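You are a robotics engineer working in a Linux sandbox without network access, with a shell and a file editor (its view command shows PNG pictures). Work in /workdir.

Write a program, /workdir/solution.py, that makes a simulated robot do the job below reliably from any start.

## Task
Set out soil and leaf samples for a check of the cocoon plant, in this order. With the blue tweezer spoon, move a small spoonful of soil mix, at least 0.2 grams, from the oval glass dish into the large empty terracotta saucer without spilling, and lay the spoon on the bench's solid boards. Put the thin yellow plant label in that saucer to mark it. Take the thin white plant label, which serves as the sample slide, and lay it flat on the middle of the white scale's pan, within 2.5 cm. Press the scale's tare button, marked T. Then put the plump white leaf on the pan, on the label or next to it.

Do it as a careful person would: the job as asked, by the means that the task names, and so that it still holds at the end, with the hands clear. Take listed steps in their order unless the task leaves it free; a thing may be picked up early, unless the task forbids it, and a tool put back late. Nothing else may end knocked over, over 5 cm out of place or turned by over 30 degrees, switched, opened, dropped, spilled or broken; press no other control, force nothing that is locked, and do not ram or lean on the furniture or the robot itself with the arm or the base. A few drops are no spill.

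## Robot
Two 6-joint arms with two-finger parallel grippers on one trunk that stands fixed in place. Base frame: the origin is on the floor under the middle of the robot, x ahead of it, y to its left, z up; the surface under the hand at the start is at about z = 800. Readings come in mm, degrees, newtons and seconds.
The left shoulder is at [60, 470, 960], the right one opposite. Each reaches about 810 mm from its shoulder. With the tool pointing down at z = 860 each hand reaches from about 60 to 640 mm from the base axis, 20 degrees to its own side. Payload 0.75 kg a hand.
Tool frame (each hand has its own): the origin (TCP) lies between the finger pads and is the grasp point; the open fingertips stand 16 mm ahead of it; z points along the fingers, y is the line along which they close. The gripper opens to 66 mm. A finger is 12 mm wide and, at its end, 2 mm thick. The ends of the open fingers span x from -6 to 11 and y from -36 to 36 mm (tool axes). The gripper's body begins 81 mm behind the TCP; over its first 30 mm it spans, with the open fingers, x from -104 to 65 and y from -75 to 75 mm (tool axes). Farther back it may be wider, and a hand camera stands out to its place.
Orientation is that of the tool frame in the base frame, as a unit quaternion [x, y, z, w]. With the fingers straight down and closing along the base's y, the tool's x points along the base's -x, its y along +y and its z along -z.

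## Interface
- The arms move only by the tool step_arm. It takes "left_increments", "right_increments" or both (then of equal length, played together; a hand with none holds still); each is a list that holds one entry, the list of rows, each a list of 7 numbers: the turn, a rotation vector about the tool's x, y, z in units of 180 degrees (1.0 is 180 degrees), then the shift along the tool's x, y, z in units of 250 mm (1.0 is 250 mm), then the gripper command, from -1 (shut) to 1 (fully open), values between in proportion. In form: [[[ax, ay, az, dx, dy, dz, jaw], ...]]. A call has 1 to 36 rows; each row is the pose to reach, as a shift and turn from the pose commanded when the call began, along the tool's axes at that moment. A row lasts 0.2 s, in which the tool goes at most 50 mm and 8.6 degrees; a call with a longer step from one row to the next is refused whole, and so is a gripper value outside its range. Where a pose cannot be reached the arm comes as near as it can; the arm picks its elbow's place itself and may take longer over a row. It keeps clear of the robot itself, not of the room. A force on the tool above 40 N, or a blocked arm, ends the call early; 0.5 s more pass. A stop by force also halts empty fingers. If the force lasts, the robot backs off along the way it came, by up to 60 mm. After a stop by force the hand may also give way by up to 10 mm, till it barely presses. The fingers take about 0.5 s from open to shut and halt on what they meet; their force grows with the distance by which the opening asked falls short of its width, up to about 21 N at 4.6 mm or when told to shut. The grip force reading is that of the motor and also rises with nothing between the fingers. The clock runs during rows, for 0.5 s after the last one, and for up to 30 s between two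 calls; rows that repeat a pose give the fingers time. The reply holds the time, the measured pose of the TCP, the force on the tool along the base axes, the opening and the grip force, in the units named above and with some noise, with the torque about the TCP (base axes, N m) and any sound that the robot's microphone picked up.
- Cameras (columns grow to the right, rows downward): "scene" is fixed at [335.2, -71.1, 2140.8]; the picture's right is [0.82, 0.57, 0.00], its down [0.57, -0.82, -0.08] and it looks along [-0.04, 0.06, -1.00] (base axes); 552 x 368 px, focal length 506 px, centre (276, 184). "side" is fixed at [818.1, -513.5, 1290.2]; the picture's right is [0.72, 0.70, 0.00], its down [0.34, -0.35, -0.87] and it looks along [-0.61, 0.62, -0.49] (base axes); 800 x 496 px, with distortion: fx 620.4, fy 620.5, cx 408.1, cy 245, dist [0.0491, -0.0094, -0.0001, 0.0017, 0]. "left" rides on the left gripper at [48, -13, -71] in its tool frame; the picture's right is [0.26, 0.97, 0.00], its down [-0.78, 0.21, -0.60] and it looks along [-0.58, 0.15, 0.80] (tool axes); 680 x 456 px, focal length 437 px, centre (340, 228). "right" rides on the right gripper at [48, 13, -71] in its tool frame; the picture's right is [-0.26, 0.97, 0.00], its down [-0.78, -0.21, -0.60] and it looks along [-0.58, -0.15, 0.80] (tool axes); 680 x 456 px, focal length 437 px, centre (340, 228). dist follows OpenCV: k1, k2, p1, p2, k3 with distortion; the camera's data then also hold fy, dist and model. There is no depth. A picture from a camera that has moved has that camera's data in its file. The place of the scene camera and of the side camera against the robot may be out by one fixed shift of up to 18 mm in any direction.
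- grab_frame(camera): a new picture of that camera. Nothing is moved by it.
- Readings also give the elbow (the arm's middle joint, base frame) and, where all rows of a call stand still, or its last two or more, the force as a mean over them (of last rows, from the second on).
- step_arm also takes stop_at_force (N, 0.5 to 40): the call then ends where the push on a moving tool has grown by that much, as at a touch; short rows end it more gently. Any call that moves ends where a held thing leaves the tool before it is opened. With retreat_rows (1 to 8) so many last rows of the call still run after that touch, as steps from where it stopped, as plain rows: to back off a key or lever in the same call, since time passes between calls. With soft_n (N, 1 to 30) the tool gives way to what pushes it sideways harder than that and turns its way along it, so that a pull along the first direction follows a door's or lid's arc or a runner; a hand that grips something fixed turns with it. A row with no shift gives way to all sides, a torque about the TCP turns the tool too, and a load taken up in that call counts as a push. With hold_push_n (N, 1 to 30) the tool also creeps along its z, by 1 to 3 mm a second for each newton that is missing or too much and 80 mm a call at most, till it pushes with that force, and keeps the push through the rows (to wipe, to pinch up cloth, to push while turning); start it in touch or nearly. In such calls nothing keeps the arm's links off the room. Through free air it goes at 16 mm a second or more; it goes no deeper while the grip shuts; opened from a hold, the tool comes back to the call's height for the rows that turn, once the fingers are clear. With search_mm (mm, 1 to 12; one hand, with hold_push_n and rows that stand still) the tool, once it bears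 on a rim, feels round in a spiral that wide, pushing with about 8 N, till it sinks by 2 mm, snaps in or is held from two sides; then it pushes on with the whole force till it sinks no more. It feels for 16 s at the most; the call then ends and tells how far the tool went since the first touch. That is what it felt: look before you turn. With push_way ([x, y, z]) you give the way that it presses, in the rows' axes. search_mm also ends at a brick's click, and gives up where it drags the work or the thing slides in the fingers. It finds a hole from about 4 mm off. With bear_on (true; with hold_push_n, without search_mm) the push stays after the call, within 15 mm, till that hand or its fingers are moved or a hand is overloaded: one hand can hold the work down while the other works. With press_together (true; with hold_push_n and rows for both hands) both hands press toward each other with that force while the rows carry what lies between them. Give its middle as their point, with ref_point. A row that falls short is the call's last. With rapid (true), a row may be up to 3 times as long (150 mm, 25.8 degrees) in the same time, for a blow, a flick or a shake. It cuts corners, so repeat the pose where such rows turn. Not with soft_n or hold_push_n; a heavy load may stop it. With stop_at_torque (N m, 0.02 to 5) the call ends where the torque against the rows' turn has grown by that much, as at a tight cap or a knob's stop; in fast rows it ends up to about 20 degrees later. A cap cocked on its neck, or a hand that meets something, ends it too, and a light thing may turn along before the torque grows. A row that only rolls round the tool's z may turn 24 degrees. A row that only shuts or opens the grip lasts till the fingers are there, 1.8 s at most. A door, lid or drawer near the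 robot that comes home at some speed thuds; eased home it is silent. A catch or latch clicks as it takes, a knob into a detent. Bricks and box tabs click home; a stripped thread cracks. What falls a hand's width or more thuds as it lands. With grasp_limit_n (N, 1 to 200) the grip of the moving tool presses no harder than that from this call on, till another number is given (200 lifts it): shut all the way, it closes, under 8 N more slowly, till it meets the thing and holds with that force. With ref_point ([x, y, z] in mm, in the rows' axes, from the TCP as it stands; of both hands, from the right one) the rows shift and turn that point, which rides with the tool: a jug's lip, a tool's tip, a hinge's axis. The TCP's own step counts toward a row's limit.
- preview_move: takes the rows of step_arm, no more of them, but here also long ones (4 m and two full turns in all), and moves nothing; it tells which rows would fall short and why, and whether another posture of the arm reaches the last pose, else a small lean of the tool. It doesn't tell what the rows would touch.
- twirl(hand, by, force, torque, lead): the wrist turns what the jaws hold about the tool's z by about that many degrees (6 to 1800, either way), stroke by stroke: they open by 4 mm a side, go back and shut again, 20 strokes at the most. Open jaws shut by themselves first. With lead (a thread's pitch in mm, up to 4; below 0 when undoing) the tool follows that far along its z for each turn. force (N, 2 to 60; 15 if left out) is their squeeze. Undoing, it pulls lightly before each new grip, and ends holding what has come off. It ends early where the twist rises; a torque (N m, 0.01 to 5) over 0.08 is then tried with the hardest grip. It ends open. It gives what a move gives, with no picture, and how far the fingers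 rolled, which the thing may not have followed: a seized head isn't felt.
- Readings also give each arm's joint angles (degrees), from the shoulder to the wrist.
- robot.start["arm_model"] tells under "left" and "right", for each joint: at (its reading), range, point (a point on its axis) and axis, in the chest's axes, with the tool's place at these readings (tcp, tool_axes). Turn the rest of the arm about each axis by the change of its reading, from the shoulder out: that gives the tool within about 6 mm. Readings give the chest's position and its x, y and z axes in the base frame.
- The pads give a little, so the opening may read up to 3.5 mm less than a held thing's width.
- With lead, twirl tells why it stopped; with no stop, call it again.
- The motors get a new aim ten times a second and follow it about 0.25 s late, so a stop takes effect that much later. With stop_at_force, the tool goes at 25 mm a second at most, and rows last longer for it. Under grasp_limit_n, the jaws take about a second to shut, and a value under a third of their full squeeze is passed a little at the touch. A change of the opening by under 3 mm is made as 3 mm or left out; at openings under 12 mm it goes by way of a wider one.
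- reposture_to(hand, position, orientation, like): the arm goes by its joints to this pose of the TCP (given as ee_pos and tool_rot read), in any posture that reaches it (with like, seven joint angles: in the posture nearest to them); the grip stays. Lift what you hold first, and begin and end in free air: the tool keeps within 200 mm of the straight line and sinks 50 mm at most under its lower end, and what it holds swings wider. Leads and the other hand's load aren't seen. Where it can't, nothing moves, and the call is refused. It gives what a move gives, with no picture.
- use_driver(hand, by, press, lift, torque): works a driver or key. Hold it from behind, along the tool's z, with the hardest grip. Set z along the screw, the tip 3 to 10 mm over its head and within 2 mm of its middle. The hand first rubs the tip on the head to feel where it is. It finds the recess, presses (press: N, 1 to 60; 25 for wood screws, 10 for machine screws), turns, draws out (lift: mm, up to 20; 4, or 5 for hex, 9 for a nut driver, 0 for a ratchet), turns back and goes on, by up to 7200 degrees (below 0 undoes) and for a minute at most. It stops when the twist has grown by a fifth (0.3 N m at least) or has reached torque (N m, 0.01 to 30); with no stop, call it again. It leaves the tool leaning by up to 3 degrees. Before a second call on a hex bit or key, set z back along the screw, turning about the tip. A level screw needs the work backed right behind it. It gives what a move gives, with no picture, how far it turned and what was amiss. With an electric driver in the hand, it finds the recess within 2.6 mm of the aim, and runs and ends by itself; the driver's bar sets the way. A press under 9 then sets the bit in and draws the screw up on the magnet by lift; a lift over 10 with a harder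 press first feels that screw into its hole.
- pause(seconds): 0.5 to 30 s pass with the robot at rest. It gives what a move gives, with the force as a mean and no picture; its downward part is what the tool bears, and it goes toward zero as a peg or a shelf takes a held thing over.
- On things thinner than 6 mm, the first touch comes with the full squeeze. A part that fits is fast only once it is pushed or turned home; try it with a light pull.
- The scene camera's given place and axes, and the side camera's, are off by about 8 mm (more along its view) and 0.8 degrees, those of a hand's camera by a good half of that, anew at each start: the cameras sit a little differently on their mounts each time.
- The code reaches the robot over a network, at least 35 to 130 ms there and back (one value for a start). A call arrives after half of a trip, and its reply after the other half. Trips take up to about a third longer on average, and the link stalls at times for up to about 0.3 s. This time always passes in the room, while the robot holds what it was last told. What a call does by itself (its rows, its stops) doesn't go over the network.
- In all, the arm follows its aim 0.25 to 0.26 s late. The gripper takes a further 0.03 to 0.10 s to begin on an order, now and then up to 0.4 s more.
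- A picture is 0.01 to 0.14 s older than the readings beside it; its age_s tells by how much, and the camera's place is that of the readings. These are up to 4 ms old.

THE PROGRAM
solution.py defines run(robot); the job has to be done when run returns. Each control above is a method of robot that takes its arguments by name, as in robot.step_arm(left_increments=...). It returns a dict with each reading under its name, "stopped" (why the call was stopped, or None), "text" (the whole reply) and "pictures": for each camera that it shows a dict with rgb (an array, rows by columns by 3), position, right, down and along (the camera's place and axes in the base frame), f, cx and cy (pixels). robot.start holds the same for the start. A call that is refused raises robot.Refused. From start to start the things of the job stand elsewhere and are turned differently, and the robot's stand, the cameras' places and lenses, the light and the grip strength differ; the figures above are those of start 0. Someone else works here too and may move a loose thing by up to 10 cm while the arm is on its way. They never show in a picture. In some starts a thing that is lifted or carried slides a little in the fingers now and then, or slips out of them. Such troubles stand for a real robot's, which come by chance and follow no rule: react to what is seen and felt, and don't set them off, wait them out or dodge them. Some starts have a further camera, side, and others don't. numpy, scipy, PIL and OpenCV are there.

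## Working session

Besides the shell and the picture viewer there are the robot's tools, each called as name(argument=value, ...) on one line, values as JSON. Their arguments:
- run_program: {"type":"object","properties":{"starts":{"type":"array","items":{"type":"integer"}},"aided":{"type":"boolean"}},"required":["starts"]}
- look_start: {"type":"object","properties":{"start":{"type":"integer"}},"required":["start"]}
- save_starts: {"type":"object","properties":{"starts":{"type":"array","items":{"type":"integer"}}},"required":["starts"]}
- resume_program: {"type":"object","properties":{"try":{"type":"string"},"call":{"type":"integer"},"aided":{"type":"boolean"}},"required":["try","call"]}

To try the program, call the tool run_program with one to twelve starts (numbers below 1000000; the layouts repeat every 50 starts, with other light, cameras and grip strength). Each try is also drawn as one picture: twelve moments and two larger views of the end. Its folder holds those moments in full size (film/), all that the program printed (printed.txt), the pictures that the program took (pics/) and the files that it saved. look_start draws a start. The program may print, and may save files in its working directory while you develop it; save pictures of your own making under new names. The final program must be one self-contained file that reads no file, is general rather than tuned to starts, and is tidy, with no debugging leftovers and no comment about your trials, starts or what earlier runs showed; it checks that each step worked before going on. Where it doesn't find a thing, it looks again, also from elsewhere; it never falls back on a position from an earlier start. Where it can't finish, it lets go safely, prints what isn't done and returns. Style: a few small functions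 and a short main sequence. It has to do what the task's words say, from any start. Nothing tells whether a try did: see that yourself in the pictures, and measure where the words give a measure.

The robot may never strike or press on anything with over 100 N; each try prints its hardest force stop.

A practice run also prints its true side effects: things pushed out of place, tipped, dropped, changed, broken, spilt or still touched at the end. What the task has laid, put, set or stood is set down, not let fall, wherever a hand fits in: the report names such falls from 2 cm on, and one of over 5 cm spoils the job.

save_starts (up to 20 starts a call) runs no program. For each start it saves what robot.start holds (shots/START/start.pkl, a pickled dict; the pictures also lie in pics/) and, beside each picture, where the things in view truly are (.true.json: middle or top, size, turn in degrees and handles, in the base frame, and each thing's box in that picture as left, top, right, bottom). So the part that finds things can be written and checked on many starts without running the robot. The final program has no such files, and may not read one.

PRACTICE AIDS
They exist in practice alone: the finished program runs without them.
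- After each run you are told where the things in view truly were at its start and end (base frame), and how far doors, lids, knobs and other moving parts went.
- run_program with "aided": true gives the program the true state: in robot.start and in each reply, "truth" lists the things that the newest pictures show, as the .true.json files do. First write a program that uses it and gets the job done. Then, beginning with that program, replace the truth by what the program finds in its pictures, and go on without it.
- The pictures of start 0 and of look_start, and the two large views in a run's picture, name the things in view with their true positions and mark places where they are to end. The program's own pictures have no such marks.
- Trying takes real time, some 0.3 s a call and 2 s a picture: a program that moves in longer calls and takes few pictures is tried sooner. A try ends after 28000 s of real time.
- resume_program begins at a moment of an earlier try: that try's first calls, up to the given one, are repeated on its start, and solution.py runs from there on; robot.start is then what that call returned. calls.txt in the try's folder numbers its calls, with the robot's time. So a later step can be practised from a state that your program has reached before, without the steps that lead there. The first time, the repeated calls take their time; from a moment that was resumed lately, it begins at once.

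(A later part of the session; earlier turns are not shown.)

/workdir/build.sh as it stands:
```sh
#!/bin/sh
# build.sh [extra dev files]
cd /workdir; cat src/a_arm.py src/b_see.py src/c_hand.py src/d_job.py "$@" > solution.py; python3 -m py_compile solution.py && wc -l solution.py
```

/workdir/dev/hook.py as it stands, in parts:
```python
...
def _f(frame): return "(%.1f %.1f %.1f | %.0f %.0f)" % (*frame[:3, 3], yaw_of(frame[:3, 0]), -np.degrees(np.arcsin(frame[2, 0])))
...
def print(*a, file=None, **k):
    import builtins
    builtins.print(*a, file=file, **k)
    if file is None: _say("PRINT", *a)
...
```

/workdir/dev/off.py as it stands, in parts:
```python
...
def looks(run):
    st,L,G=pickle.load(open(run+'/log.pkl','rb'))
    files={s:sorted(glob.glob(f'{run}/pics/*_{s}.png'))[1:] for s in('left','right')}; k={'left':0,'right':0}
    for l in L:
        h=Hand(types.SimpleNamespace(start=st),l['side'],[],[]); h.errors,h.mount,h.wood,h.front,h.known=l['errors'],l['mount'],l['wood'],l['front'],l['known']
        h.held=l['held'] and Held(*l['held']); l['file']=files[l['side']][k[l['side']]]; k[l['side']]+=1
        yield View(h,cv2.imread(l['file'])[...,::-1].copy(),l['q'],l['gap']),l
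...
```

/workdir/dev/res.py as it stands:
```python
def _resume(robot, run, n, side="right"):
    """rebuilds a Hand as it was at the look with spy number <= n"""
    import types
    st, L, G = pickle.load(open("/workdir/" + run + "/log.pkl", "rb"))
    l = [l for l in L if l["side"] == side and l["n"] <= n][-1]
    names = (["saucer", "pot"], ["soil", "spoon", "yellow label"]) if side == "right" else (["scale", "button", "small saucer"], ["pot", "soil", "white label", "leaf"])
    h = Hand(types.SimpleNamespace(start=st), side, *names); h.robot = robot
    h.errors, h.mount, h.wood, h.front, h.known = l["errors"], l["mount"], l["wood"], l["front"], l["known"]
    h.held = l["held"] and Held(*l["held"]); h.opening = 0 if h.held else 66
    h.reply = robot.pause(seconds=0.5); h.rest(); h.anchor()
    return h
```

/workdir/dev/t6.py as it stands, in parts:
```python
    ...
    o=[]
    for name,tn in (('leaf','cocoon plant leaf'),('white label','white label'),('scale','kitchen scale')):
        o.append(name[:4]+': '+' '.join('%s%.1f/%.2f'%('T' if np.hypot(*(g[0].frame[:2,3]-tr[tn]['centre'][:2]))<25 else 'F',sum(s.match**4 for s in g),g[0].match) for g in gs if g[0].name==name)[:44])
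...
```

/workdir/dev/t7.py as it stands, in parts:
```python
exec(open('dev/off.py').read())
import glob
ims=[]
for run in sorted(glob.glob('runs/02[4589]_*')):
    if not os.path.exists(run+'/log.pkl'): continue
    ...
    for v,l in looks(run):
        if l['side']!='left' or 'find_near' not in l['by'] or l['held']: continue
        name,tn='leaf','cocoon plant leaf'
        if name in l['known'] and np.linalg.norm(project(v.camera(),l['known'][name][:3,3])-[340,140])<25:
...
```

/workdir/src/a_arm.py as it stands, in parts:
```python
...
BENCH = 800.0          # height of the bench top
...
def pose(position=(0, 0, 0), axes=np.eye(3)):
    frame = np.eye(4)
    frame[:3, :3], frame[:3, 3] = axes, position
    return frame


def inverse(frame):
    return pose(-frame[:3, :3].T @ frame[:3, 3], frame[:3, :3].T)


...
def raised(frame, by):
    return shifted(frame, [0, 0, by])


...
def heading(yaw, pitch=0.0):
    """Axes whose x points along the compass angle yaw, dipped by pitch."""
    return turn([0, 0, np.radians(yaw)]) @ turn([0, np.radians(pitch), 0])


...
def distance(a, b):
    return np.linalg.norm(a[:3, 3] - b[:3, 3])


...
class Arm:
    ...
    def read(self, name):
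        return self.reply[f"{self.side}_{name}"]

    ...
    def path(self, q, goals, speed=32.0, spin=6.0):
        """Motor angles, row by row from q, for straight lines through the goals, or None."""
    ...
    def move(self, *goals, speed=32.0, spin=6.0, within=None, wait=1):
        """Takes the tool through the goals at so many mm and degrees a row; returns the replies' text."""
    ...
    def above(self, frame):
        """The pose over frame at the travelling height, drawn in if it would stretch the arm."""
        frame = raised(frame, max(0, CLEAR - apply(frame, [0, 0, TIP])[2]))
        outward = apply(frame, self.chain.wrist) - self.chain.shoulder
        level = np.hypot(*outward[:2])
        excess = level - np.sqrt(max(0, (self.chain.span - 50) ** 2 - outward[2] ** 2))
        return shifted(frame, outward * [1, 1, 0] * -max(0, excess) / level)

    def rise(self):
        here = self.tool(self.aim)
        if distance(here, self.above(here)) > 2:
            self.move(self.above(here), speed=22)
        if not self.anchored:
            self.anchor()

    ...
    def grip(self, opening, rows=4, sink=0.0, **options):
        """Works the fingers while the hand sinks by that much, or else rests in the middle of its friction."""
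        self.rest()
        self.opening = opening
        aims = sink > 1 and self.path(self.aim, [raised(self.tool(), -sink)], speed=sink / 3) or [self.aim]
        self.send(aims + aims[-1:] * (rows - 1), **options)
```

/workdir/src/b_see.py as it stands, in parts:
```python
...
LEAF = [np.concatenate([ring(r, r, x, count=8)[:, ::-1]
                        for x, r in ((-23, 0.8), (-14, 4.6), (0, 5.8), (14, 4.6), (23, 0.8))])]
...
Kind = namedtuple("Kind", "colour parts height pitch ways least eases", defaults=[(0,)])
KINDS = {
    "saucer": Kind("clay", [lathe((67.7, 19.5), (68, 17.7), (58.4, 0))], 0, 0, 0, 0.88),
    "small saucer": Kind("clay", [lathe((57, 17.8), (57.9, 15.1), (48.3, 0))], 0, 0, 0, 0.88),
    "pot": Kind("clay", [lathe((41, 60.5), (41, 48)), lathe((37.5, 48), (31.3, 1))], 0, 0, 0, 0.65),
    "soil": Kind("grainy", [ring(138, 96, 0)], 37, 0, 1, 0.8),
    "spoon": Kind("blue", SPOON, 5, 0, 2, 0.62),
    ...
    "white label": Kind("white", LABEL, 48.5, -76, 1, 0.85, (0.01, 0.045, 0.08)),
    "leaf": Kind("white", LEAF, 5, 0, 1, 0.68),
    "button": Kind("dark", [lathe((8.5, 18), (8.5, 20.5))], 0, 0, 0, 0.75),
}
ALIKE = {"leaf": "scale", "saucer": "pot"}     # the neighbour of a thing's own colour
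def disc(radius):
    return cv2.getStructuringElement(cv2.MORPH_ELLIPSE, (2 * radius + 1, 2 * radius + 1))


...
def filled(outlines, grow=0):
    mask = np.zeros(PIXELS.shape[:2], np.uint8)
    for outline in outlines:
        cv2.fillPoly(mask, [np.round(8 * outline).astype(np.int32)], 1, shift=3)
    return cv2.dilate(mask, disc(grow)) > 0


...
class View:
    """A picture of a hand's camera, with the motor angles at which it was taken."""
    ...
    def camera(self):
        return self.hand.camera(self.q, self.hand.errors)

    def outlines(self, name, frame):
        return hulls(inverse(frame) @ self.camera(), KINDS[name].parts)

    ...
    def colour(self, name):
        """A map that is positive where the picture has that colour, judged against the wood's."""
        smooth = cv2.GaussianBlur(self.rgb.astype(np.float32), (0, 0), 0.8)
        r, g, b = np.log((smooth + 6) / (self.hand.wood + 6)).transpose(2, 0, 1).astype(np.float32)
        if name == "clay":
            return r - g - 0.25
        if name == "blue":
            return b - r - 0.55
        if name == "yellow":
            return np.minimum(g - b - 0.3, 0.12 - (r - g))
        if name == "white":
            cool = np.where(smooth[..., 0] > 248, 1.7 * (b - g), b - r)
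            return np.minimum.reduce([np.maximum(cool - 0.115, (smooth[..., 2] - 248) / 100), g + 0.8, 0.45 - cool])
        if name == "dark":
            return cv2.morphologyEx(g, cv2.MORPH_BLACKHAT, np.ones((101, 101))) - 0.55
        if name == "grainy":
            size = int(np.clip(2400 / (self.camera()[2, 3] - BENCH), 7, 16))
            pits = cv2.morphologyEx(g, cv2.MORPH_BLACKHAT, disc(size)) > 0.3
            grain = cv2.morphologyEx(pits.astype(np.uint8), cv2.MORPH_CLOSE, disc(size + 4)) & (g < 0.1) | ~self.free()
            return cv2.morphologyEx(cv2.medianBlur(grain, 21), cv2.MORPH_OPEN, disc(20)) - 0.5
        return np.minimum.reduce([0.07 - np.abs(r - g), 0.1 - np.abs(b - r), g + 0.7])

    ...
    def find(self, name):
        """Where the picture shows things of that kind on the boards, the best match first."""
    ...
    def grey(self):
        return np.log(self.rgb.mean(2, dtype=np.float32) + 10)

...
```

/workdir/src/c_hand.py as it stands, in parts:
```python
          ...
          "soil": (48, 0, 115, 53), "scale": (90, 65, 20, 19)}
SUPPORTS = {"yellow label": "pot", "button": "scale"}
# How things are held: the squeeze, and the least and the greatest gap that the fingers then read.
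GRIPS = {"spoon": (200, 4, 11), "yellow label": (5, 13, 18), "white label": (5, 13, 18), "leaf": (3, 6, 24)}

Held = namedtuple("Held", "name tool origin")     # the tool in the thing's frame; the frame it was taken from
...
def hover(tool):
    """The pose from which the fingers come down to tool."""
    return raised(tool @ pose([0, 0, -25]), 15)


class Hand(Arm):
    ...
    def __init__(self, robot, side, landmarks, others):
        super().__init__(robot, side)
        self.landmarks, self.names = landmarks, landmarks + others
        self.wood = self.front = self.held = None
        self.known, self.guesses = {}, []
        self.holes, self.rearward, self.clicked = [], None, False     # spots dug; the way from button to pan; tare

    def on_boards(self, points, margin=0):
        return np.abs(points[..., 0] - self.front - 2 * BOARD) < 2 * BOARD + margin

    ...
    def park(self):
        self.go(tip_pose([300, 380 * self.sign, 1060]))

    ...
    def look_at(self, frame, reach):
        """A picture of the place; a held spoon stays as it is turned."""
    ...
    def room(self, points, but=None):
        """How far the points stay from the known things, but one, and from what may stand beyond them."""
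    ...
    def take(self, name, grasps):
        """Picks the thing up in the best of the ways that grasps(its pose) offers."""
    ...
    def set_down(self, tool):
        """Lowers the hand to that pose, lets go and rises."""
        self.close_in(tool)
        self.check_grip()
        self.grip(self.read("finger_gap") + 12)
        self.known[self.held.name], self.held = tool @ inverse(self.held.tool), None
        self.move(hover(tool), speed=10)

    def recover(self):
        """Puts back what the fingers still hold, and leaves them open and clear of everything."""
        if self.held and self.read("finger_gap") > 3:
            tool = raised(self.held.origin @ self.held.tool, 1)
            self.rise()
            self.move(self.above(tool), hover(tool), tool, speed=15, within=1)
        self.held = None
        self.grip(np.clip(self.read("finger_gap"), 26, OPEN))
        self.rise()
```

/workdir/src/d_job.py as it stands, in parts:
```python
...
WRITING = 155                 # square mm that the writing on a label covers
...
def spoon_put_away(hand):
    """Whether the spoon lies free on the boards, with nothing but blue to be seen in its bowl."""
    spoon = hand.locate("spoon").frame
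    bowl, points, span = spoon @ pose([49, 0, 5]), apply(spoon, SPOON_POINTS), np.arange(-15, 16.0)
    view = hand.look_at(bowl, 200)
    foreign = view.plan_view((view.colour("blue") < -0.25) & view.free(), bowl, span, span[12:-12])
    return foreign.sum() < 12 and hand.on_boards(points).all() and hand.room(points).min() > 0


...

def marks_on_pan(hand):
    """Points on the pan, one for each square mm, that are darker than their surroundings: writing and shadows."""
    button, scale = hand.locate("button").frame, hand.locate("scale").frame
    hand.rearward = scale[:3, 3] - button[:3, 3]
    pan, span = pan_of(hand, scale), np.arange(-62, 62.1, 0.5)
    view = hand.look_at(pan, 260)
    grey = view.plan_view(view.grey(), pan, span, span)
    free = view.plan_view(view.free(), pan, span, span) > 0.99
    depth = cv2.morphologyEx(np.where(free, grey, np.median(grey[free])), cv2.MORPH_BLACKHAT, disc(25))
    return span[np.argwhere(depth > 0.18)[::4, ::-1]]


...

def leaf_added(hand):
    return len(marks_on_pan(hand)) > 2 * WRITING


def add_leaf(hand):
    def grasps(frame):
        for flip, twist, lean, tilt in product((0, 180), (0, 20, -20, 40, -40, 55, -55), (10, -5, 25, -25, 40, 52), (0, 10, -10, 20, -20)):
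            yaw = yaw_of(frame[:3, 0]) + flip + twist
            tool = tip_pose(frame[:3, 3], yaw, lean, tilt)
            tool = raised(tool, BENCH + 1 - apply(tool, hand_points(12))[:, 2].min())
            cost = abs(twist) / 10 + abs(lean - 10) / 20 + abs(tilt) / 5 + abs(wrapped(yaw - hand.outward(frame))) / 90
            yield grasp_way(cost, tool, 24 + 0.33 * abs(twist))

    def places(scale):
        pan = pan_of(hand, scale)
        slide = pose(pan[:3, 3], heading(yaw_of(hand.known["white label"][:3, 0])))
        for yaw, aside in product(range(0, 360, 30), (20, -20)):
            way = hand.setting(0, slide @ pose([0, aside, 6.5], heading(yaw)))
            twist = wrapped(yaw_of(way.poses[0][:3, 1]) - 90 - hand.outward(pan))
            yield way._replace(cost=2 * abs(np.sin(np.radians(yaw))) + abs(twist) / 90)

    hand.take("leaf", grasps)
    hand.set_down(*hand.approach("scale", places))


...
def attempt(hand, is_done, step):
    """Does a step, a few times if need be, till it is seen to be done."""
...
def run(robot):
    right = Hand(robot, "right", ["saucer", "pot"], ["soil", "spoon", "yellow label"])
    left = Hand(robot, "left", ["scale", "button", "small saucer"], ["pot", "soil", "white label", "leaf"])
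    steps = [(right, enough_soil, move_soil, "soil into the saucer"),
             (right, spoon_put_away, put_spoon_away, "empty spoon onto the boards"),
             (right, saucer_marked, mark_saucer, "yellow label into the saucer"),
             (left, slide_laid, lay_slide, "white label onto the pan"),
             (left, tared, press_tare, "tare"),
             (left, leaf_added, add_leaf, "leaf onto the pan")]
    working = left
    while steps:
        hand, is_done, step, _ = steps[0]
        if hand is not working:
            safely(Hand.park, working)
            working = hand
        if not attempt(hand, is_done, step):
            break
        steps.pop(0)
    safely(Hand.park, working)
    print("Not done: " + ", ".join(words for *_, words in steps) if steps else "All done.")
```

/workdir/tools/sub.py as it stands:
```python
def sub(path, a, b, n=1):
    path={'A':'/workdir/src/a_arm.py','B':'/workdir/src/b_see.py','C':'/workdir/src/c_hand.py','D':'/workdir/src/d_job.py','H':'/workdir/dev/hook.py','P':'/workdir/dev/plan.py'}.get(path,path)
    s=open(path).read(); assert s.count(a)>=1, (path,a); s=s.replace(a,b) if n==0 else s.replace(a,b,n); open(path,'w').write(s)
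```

```bash
cd /workdir && cat > dev/t8.py <<'E'
exec(open('dev/off.py').read())
import glob
KINDS['leaf on pan']=Kind('shadowed',LEAF,23,0,1,0.4,(0,.04,.08))
_c=View.colour; _f=View.free
def colour(self,name):
    if name!='shadowed': return _c(self,name)
    g=cv2.GaussianBlur(self.grey(),(0,0),0.8)
    size=int(3000/(self.camera()[2,3]-BENCH-23))
    plain=cv2.morphologyEx(g,cv2.MORPH_CLOSE,disc(size//6))
    return cv2.morphologyEx(plain,cv2.MORPH_TOPHAT,disc(size))-0.15
def free(self,name=None):
    f=_f(self,name)
    return f&filled(self.outlines('scale',self.hand.known['scale'])) if name=='leaf on pan' else f
View.colour=colour; View.free=free
ims=[]
for run in sorted(glob.glob('runs/02[4589]_*')+glob.glob('runs/030_*')):
    if not os.path.exists(run+'/log.pkl') or 'All done' not in open(run+'/printed.txt').read(): continue
    v,l=list(looks(run))[-1]; tr=np.array(l['truth']['cocoon plant leaf']['centre'][:2])+l['known']['scale'][:2,3]-l['truth']['kitchen scale']['centre'][:2]
    o=[]
    for e in (0,.04,.08):
        v.shades=lambda kind,e=e:[v.colour(kind.colour)+e]
        o.append(','.join(('T(%+.0f,%+.0f)'%tuple(s.frame[:2,3]-tr) if np.hypot(*(s.frame[:2,3]-tr))<12 else 'F')+'%.2f'%s.match for s in v.find('leaf on pan')[:3]))
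    print(run[5:].replace('start',''),' | '.join(o))
    ims.append(np.clip((v.colour('shadowed')+.15)*800,0,255).astype(np.uint8)[40:240,230:450])
ims=(ims+[ims[0]*0]*6)[:18]
cv2.imwrite('view/a.png',np.vstack([np.hstack(ims[k:k+6]) for k in (0,6,12)]))
E
python3 dev/t8.py
```

```text
024_0 T(+1,-1)0.74,F0.65 | T(+0,-0)0.80,F0.72,F0.48 | T(-0,-0)0.84,F0.66
024_16 F0.66,T(+1,-6)0.63 | F0.71,T(+2,-10)0.46 | F0.65
025_36 T(-2,-4)0.79,F0.70 | T(-2,-4)0.81,F0.74,F0.55 | T(-2,-3)0.82,F0.68
025_5 T(+1,-4)0.48,F0.47 | F0.78,T(-0,-2)0.64 | T(-1,-1)0.72,F0.72
025_58 F0.65,T(+4,+0)0.54 | F0.66,T(-6,-0)0.63,F0.54 | T(-3,-1)0.75,F0.61
025_7 F0.72,T(+2,-1)0.67,F0.41 | T(+1,-0)0.78,F0.76,F0.48 | T(+0,+0)0.83,F0.68
028_24 F0.69,T(+4,-5)0.51 | F0.69,T(+2,-3)0.64,F0.53 | T(+1,-2)0.76,F0.67
028_25 F0.80,T(+5,+1)0.69 | T(+5,+1)0.78,F0.77,F0.51 | T(+4,+0)0.81,F0.76
028_3 T(+4,+1)0.66,F0.61,F0.50 | T(+3,+0)0.77,F0.74,F0.46 | T(+3,+0)0.82,F0.68,F0.44
028_30 T(+4,-1)0.73,F0.70 | T(+3,-1)0.80,F0.75,F0.54 | F0.68
028_37 F0.69,T(+3,-2)0.62 | F0.75,T(+2,-1)0.74,F0.52 | T(+1,-1)0.80,F0.72
028_40 T(+2,-2)0.66,F0.59 | T(+1,-2)0.76,F0.67,F0.42 | T(-0,-1)0.85,F0.64
028_66 F0.62,T(+6,-4)0.44 | F0.71,T(+3,-2)0.62,F0.43 | T(+2,-1)0.72,F0.67
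029_17 T(+2,+1)0.78,F0.70 | T(+1,+0)0.86,F0.74,F0.50 | T(-1,-0)0.89,F0.67
029_23 T(+2,+2)0.82,F0.67 | T(+2,+1)0.85,F0.79,F0.70 | T(+2,+1)0.84,F0.63
029_29 T(+3,-1)0.73,F0.73,F0.46 | T(+3,-1)0.78,F0.69,F0.51 | T(+2,-1)0.84,F0.65
029_31 T(+3,+1)0.67,F0.64,F0.42 | T(+2,+0)0.77,F0.72,F0.44 | T(+2,-0)0.83,F0.65
029_32 T(+2,-1)0.75,F0.68 | T(+1,-0)0.80,F0.74,F0.55 | T(-0,-0)0.85,F0.68,F0.57
029_33 T(+4,+2)0.73,F0.70 | T(+4,+2)0.81,F0.71 | T(+3,+1)0.85,F0.65
029_45 F0.70,T(+4,-2)0.64 | T(+3,-1)0.75,F0.72,F0.41 | T(+2,-1)0.81,F0.67,F0.44
029_47 F0.65,T(+3,-4)0.53,F0.41 | F0.76,T(+2,-2)0.66,F0.58 | T(+1,-1)0.77,F0.70
029_63 T(+4,+3)0.74,F0.63 | T(+3,+2)0.83,F0.73 | T(+3,+2)0.85,F0.69
030_110 T(+3,+0)0.73,F0.58,F0.42 | T(+2,-0)0.80,F0.74,F0.46 | T(+1,-0)0.83,F0.67
030_161 F0.77,T(+4,+1)0.67 | T(+3,+0)0.76,F0.74,F0.46 | T(+2,-0)0.80,F0.66
030_2 T(+2,-1)0.71,F0.66 | T(+1,-0)0.77,F0.71,F0.55 | T(+1,+0)0.84,F0.67
030_20 T(+2,+1)0.74,F0.68 | T(+1,+0)0.82,F0.68,F0.47 | T(+0,+0)0.84,F0.65
030_212 F0.66,T(+3,-2)0.55,F0.42 | F0.72,T(+2,-1)0.69,F0.47 | T(+1,-0)0.76,F0.67
030_264 T(+3,-2)0.70,F0.61 | T(+2,-2)0.78,F0.72,F0.50 | T(+2,-1)0.83,F0.70,F0.41
030_315 F0.76,T(-6,+1)0.63 | T(-4,+0)0.72,F0.71,F0.52 | T(+0,-0)0.81,F0.65
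030_368 T(+1,+0)0.70,F0.62,F0.48 | T(+1,+1)0.78,F0.69,F0.52 | T(-0,+1)0.84,F0.67
030_419 T(+2,+0)0.69,F0.65 | T(+1,+0)0.78,F0.71 | T(+0,+1)0.87,F0.67,F0.43
030_44 F0.70,T(+1,-1)0.68,F0.47 | T(+0,-0)0.78,F0.72,F0.47 | T(-0,-1)0.82,F0.64
030_472 T(+3,-0)0.68,F0.65,F0.41 | T(+3,-1)0.76,F0.73,F0.49 | T(+2,-1)0.82,F0.65
030_526 T(+4,+1)0.69,F0.68 | T(+4,+1)0.77,F0.77,F0.50 | T(+3,+0)0.82,F0.72
```

View /workdir/view/a.png

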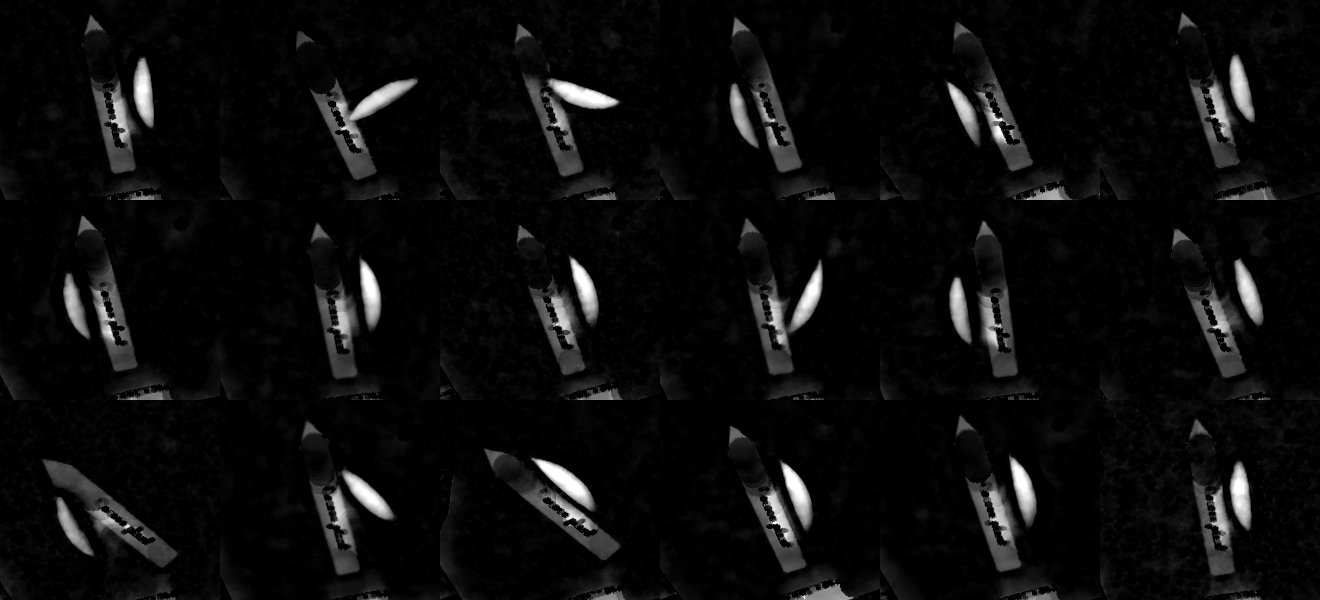

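```bash
cd /workdir && cat > /tmp/e.py <<'E'
exec(open('tools/sub.py').read())
sub('B','''    "leaf": Kind("white", LEAF, 5, 0, 1, 0.68),
''','''    "leaf": Kind("white", LEAF, 5, 0, 1, 0.68),
    "leaf on the scale": Kind("shadowed", LEAF, 23, 0, 1, 0.6, (0, 0.04, 0.08)),
''')
sub('B','''        if name == "grainy":
''','''        if name == "shadowed":
            size = int(3000 / (self.camera()[2, 3] - BENCH - 23))
            top = ~filled(self.outlines("scale", self.hand.known["scale"]), -1) if False else self.top_of_scale()
            plain = cv2.morphologyEx(np.where(top, g, np.median(g[top])), cv2.MORPH_CLOSE, disc(size // 6))
            return cv2.morphologyEx(plain, cv2.MORPH_TOPHAT, disc(size)) - 0.15
        if name == "grainy":
''')
sub('B','''            top = ~filled(self.outlines("scale", self.hand.known["scale"]), -1) if False else self.top_of_scale()
''','''            top = filled(self.outlines("scale", self.hand.known["scale"])) & self.free()
            top = cv2.erode(top.astype(np.uint8), disc(size // 2)) > 0
''')
sub('C','''SUPPORTS = {"yellow label": "pot", "button": "scale"}''','''SUPPORTS = {"yellow label": "pot", "button": "scale", "leaf on the scale": "scale"}''')
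sub('C','''"white label": (5, 13, 18), "leaf": (3, 6, 24)}''','''"white label": (5, 13, 18),
         "leaf": (3, 6, 24), "leaf on the scale": (3, 6, 24)}''')
sub('C','''        self.holes, self.rearward, self.clicked = [], None, False     # spots dug; the way from button to pan; tare
''','''        self.holes = []            # spots dug in the soil
        self.rearward = None       # the way from the scale's button to its pan
        self.clicked = False       # whether the tare button has clicked
        self.fumbled = False       # whether the last thing held was lost rather than set down
''')
sub('C','''        self.known[self.held.name], self.held = tool @ inverse(self.held.tool), None
''','''        self.known[self.held.name], self.held, self.fumbled = tool @ inverse(self.held.tool), None, False
''')
sub('C','''        if self.held and self.read("finger_gap") > 3:
            tool = raised(self.held.origin @ self.held.tool, 1)
            self.rise()
            self.move(self.above(tool), hover(tool), tool, speed=15, within=1)
        self.held = None
''','''        if self.held:
            self.grip(0)
            self.fumbled = self.read("finger_gap") < 3
            if self.fumbled:
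                under = (self.tool() @ inverse(self.held.tool))[:2, 3]
                self.known[self.held.name] = pose([*under, self.held.origin[2, 3]], self.held.origin[:3, :3])
            else:
                tool = raised(self.held.origin @ self.held.tool, 1)
                self.rise()
                self.move(self.above(tool), hover(tool), tool, speed=15, within=1)
        self.held = None
''')
sub('D','''def leaf_added(hand):
    return len(marks_on_pan(hand)) > 2 * WRITING
''','''def leaf_on_pan(hand):
    return len(marks_on_pan(hand)) > 2 * WRITING


def leaf_added(hand):
    return leaf_on_pan(hand) and not hand.fumbled
''')
sub('D','''tool = raised(tool, BENCH + 1 - apply''','''tool = raised(tool, frame[2, 3] - 4 - apply''')
sub('D','''    hand.take("leaf", grasps)
''','''    name = "leaf"
    if hand.fumbled and hand.look_at(hand.known["scale"], 260).find("leaf on the scale"):
        name = "leaf on the scale"
        hand.known[name] = raised(hand.known["scale"], 23)
    hand.take(name, grasps)
''')
sub('D','''def leaf_on_pan(hand):
    return len(marks_on_pan(hand)) > 2 * WRITING


def leaf_added(hand):
    return leaf_on_pan(hand) and not hand.fumbled
''','''def leaf_added(hand):
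    return len(marks_on_pan(hand)) > 2 * WRITING and not hand.fumbled
''')
E
python3 /tmp/e.py; cat > dev/t8.py <<'E'
exec(open('dev/off.py').read())
import glob
N='leaf on the scale'; KINDS[N]=KINDS[N]._replace(least=.4); o=[];p=[]
for run in sorted(glob.glob('runs/02[4589]_*')+glob.glob('runs/030_*')):
    if not os.path.exists(run+'/log.pkl') or 'All done' not in open(run+'/printed.txt').read(): continue
    LL=list(looks(run)); v,l=LL[-1]; tr=np.array(l['truth']['cocoon plant leaf']['centre'][:2])+l['known']['scale'][:2,3]-l['truth']['kitchen scale']['centre'][:2]
    f=v.find(N); T=[s for s in f if np.hypot(*(s.frame[:2,3]-tr))<12]; F=[s for s in f if np.hypot(*(s.frame[:2,3]-tr))>=12]
    o.append('%.2f(%.0f)/%.2f'%(T[0].match if T else 0,np.hypot(*(T[0].frame[:2,3]-tr)) if T else 0,F[0].match if F else 0))
    v=[v for v,l in LL if 'marks_on_pan' in l['by'] and 'find_near' not in l['by']][-2]; f=v.find(N); p.append('%.2f'%(f[0].match if f else 0))
print(' '.join(o)); print('no leaf:',' '.join(p))
E
python3 dev/t8.py
```

```text
0.85(1)/0.45 0.64(6)/0.47 0.82(1)/0.53 0.71(1)/0.41 0.77(2)/0.46 0.84(0)/0.47 0.76(2)/0.56 0.81(4)/0.51 0.82(3)/0.00 0.81(3)/0.56 0.80(1)/0.46 0.85(2)/0.00 0.73(2)/0.43 0.91(1)/0.52 0.85(2)/0.65 0.84(2)/0.57 0.83(2)/0.42 0.85(0)/0.54 0.85(4)/0.44 0.81(2)/0.40 0.79(1)/0.56 0.85(3)/0.00 0.83(1)/0.43 0.81(2)/0.48 0.84(1)/0.54 0.84(1)/0.41 0.76(1)/0.48 0.83(2)/0.52 0.83(1)/0.52 0.85(1)/0.50 0.88(1)/0.41 0.83(1)/0.00 0.84(2)/0.47 0.82(3)/0.50
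no leaf: 0.41 0.00 0.40 0.41 0.00 0.41 0.00 0.00 0.00 0.00 0.00 0.41 0.45 0.00 0.43 0.00 0.00 0.42 0.46 0.00 0.00 0.00 0.00 0.42 0.46 0.00 0.00 0.51 0.00 0.00 0.00 0.00 0.42 0.42
```

```bash
cd /workdir && cat > /tmp/e.py <<'E'
exec(open('tools/sub.py').read())
sub('C','''            self.fumbled = self.read("finger_gap") < 3
            if self.fumbled:
                under = (self.tool() @ inverse(self.held.tool))[:2, 3]
                self.known[self.held.name] = pose([*under, self.held.origin[2, 3]], self.held.origin[:3, :3])
            else:
                tool = raised(self.held.origin @ self.held.tool, 1)
                self.rise()
''','''            name, grasp, origin = self.held
            self.fumbled, tool = self.read("finger_gap") < 3, raised(origin @ grasp, 1)
            if self.fumbled:
                self.known[name] = pose([*(self.tool() @ inverse(grasp))[:2, 3], origin[2, 3]], origin[:3, :3])
            elif distance(self.tool(), tool) > 10:
                self.rise()
''')
sub('D','''    return foreign.sum() < 12 and hand.on_boards(points).all() and hand.room(points).min() > 0
''','''    return foreign.sum() < 12 and hand.on_boards(points).all() and hand.room(points).min() > 0 and not hand.fumbled
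''')
E
python3 /tmp/e.py; cat > dev/x7.py <<'E'
def _test(robot):
    h = _resume(robot, "runs/030_start419", 187, "left"); h.fumbled = True; h.known["white label"] = pose([455, 235, 818], heading(15))
    print(attempt(h, leaf_added, add_leaf)); h.park()
E
./build.sh dev/hook.py dev/res.py dev/x7.py
```

```text
1292 solution.py
```

resume_program(try="runs/030_start419", call=195, aided=true)

```text
start 419: the program ran to its end; ended at 454 s after 46 calls; force stops 0; side effects: leaf was dropped, not set down; cocoon plant leaf was let fall 9 cm into its place; picture: runs/031_start419/film.png
truly, at the start (base frame, mm): tweezer spoon middle [351.0, -258.0, 805.0], turned 72.0 degrees; oval glass dish middle [419.0, 6.0, 826.0], turned -3.0 degrees; pot saucer middle [481.0, -232.0, 810.0], turned -174.0 degrees; potting bench top [510.0, -50.0, 800.0], turned -90.0 degrees; plant label middle [620.0, -180.0, 861.0], turned 0.0 degrees; plant label middle [626.0, 170.0, 848.0], turned 0.0 degrees; kitchen scale pan top [458.0, 240.0, 818.0], turned -90.0 degrees; kitchen scale tare button middle [354.0, 185.0, 819.0], slid to -0.0 (shut 0.0, open 2.0); cocoon plant leaf middle [563.0, 370.0, 805.0], turned -93.0 degrees; sprung prong of the tweezer spoon middle [336.0, -283.0, 805.0], turned to -0.0 degrees (shut 0.0, open 15.0); kitchen scale middle [440.0, 240.0, 809.0], turned -90.0 degrees; little terracotta pot middle [620.0, -180.0, 830.0], turned -90.0 degrees; shrivelled leaf middle [593.0, -282.0, 803.0], turned -55.0 degrees
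truly, at the end (base frame, mm): tweezer spoon middle [351.0, -259.0, 805.0], turned 100.0 degrees; oval glass dish middle [419.0, 6.0, 826.0], turned -3.0 degrees; pot saucer middle [481.0, -232.0, 810.0], turned -174.0 degrees; potting bench top [510.0, -50.0, 800.0], turned -90.0 degrees; plant label middle [480.0, -241.0, 805.0], turned -1.0 degrees; plant label middle [455.0, 235.0, 818.0], turned 15.0 degrees; kitchen scale pan top [458.0, 240.0, 818.0], turned -90.0 degrees; kitchen scale tare button middle [354.0, 185.0, 819.0], slid to -0.0 (shut 0.0, open 2.0); cocoon plant leaf middle [457.0, 260.0, 823.0], turned 14.0 degrees; sprung prong of the tweezer spoon middle [349.0, -288.0, 805.0], turned to -0.0 degrees (shut 0.0, open 15.0); kitchen scale middle [440.0, 240.0, 809.0], turned -90.0 degrees; cream glazed pot middle [625.0, -435.0, 858.0], turned -90.0 degrees; shrivelled leaf middle [593.0, -282.0, 803.0], turned -55.0 degrees; lid middle [650.0, 505.0, 894.0], turned -90.0 degrees; label drawer middle [467.0, 488.0, 705.0], slid to -0.0 (shut 0.0, open 320.0); fertiliser jar middle [650.0, 505.0, 849.0], turned -90.0 degrees
truly, parts that move: kitchen scale tare button slides from 0 (shut) to 2 (open) mm: -0 at the start, -0 to 2 on the way, -0 at the end; sprung prong of the tweezer spoon turns from 0 (shut) to 15 (open) degrees: -0 at the start, -0 to -0 on the way, -0 at the end; label drawer slides from 0 (shut) to 320 (open) mm: -0 at the start, -0 to -0 on the way, -0 at the end; tool drawer slides from 0 (shut) to 320 (open) mm: 0 at the start, 0 to 0 on the way, 0 at the end
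True
```

```bash
cd /workdir && cut -c1-170 runs/031_start419/dev.txt | tail -22
```

```text
[9 397s] == leaf_added False
[18 408s] locate leaf on the scale (472.8 285.8 823.0 | -169 -0) m0.89 
[18 408s]   way cost 0.4 room 82 z axis [ 0.17  0.03 -0.98]
[21 413s]   track leaf on the scale (469.4 285.2 823.0 | -164 -0) m0.78 d3.5 
[27 421s]   closed in, off by [-0.2  0.4  0.2] force [-5.9, 1.8, 3.2]
[28 423s]   grip 0 -> 10.6 tip [469.7 286.5 819.7]
[29 425s]     ~ cocoon plant leaf [467.0, 286.0, 823.0] -> [464.0, 286.0, 862.0] 16.0 90
[29 425s]   way cost 0.5 room 55 z axis [ 0.16  0.04 -0.99]
[30 427s]     ~ cocoon plant leaf [464.0, 286.0, 862.0] -> [463.0, 286.0, 939.0] 16.0 90
[31 429s]     ~ cocoon plant leaf [463.0, 286.0, 939.0] -> [458.0, 262.0, 866.0] 15.0 90
[33 430s]   track scale (445.4 240.5 800.0 | -180 -0) m1.00 d0.6 true [440.0, 240.0, 809.0] y-90.0 t0
[34 433s]     ~ cocoon plant leaf [458.0, 262.0, 865.0] -> [457.0, 261.0, 830.0] 15.0 90
[35 434s]     ~ cocoon plant leaf [457.0, 261.0, 830.0] -> [457.0, 261.0, 824.0] 15.0 90
[35 434s]   closed in, off by [ 0.4 -0.2  0.3] force [2.6, -0.2, 5.9]
[36 435s]   grip 23 -> 22.4 tip [458.6 260.6 821.1]
[37 437s] == add_leaf None
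[40 443s] locate button (360.0 185.6 800.0 | 156 -0) m0.95 true [354.0, 185.0, 819.0] yNone tNone
[43 447s] locate scale (446.1 240.7 800.0 | 180 -0) m0.99 true [440.0, 240.0, 809.0] y-90.0 t0
[45 450s]   marks 614 [ 2. 13.]
[45 450s] == leaf_added True
[45 450s] PRINT True
[46 454s] cpu 3
```

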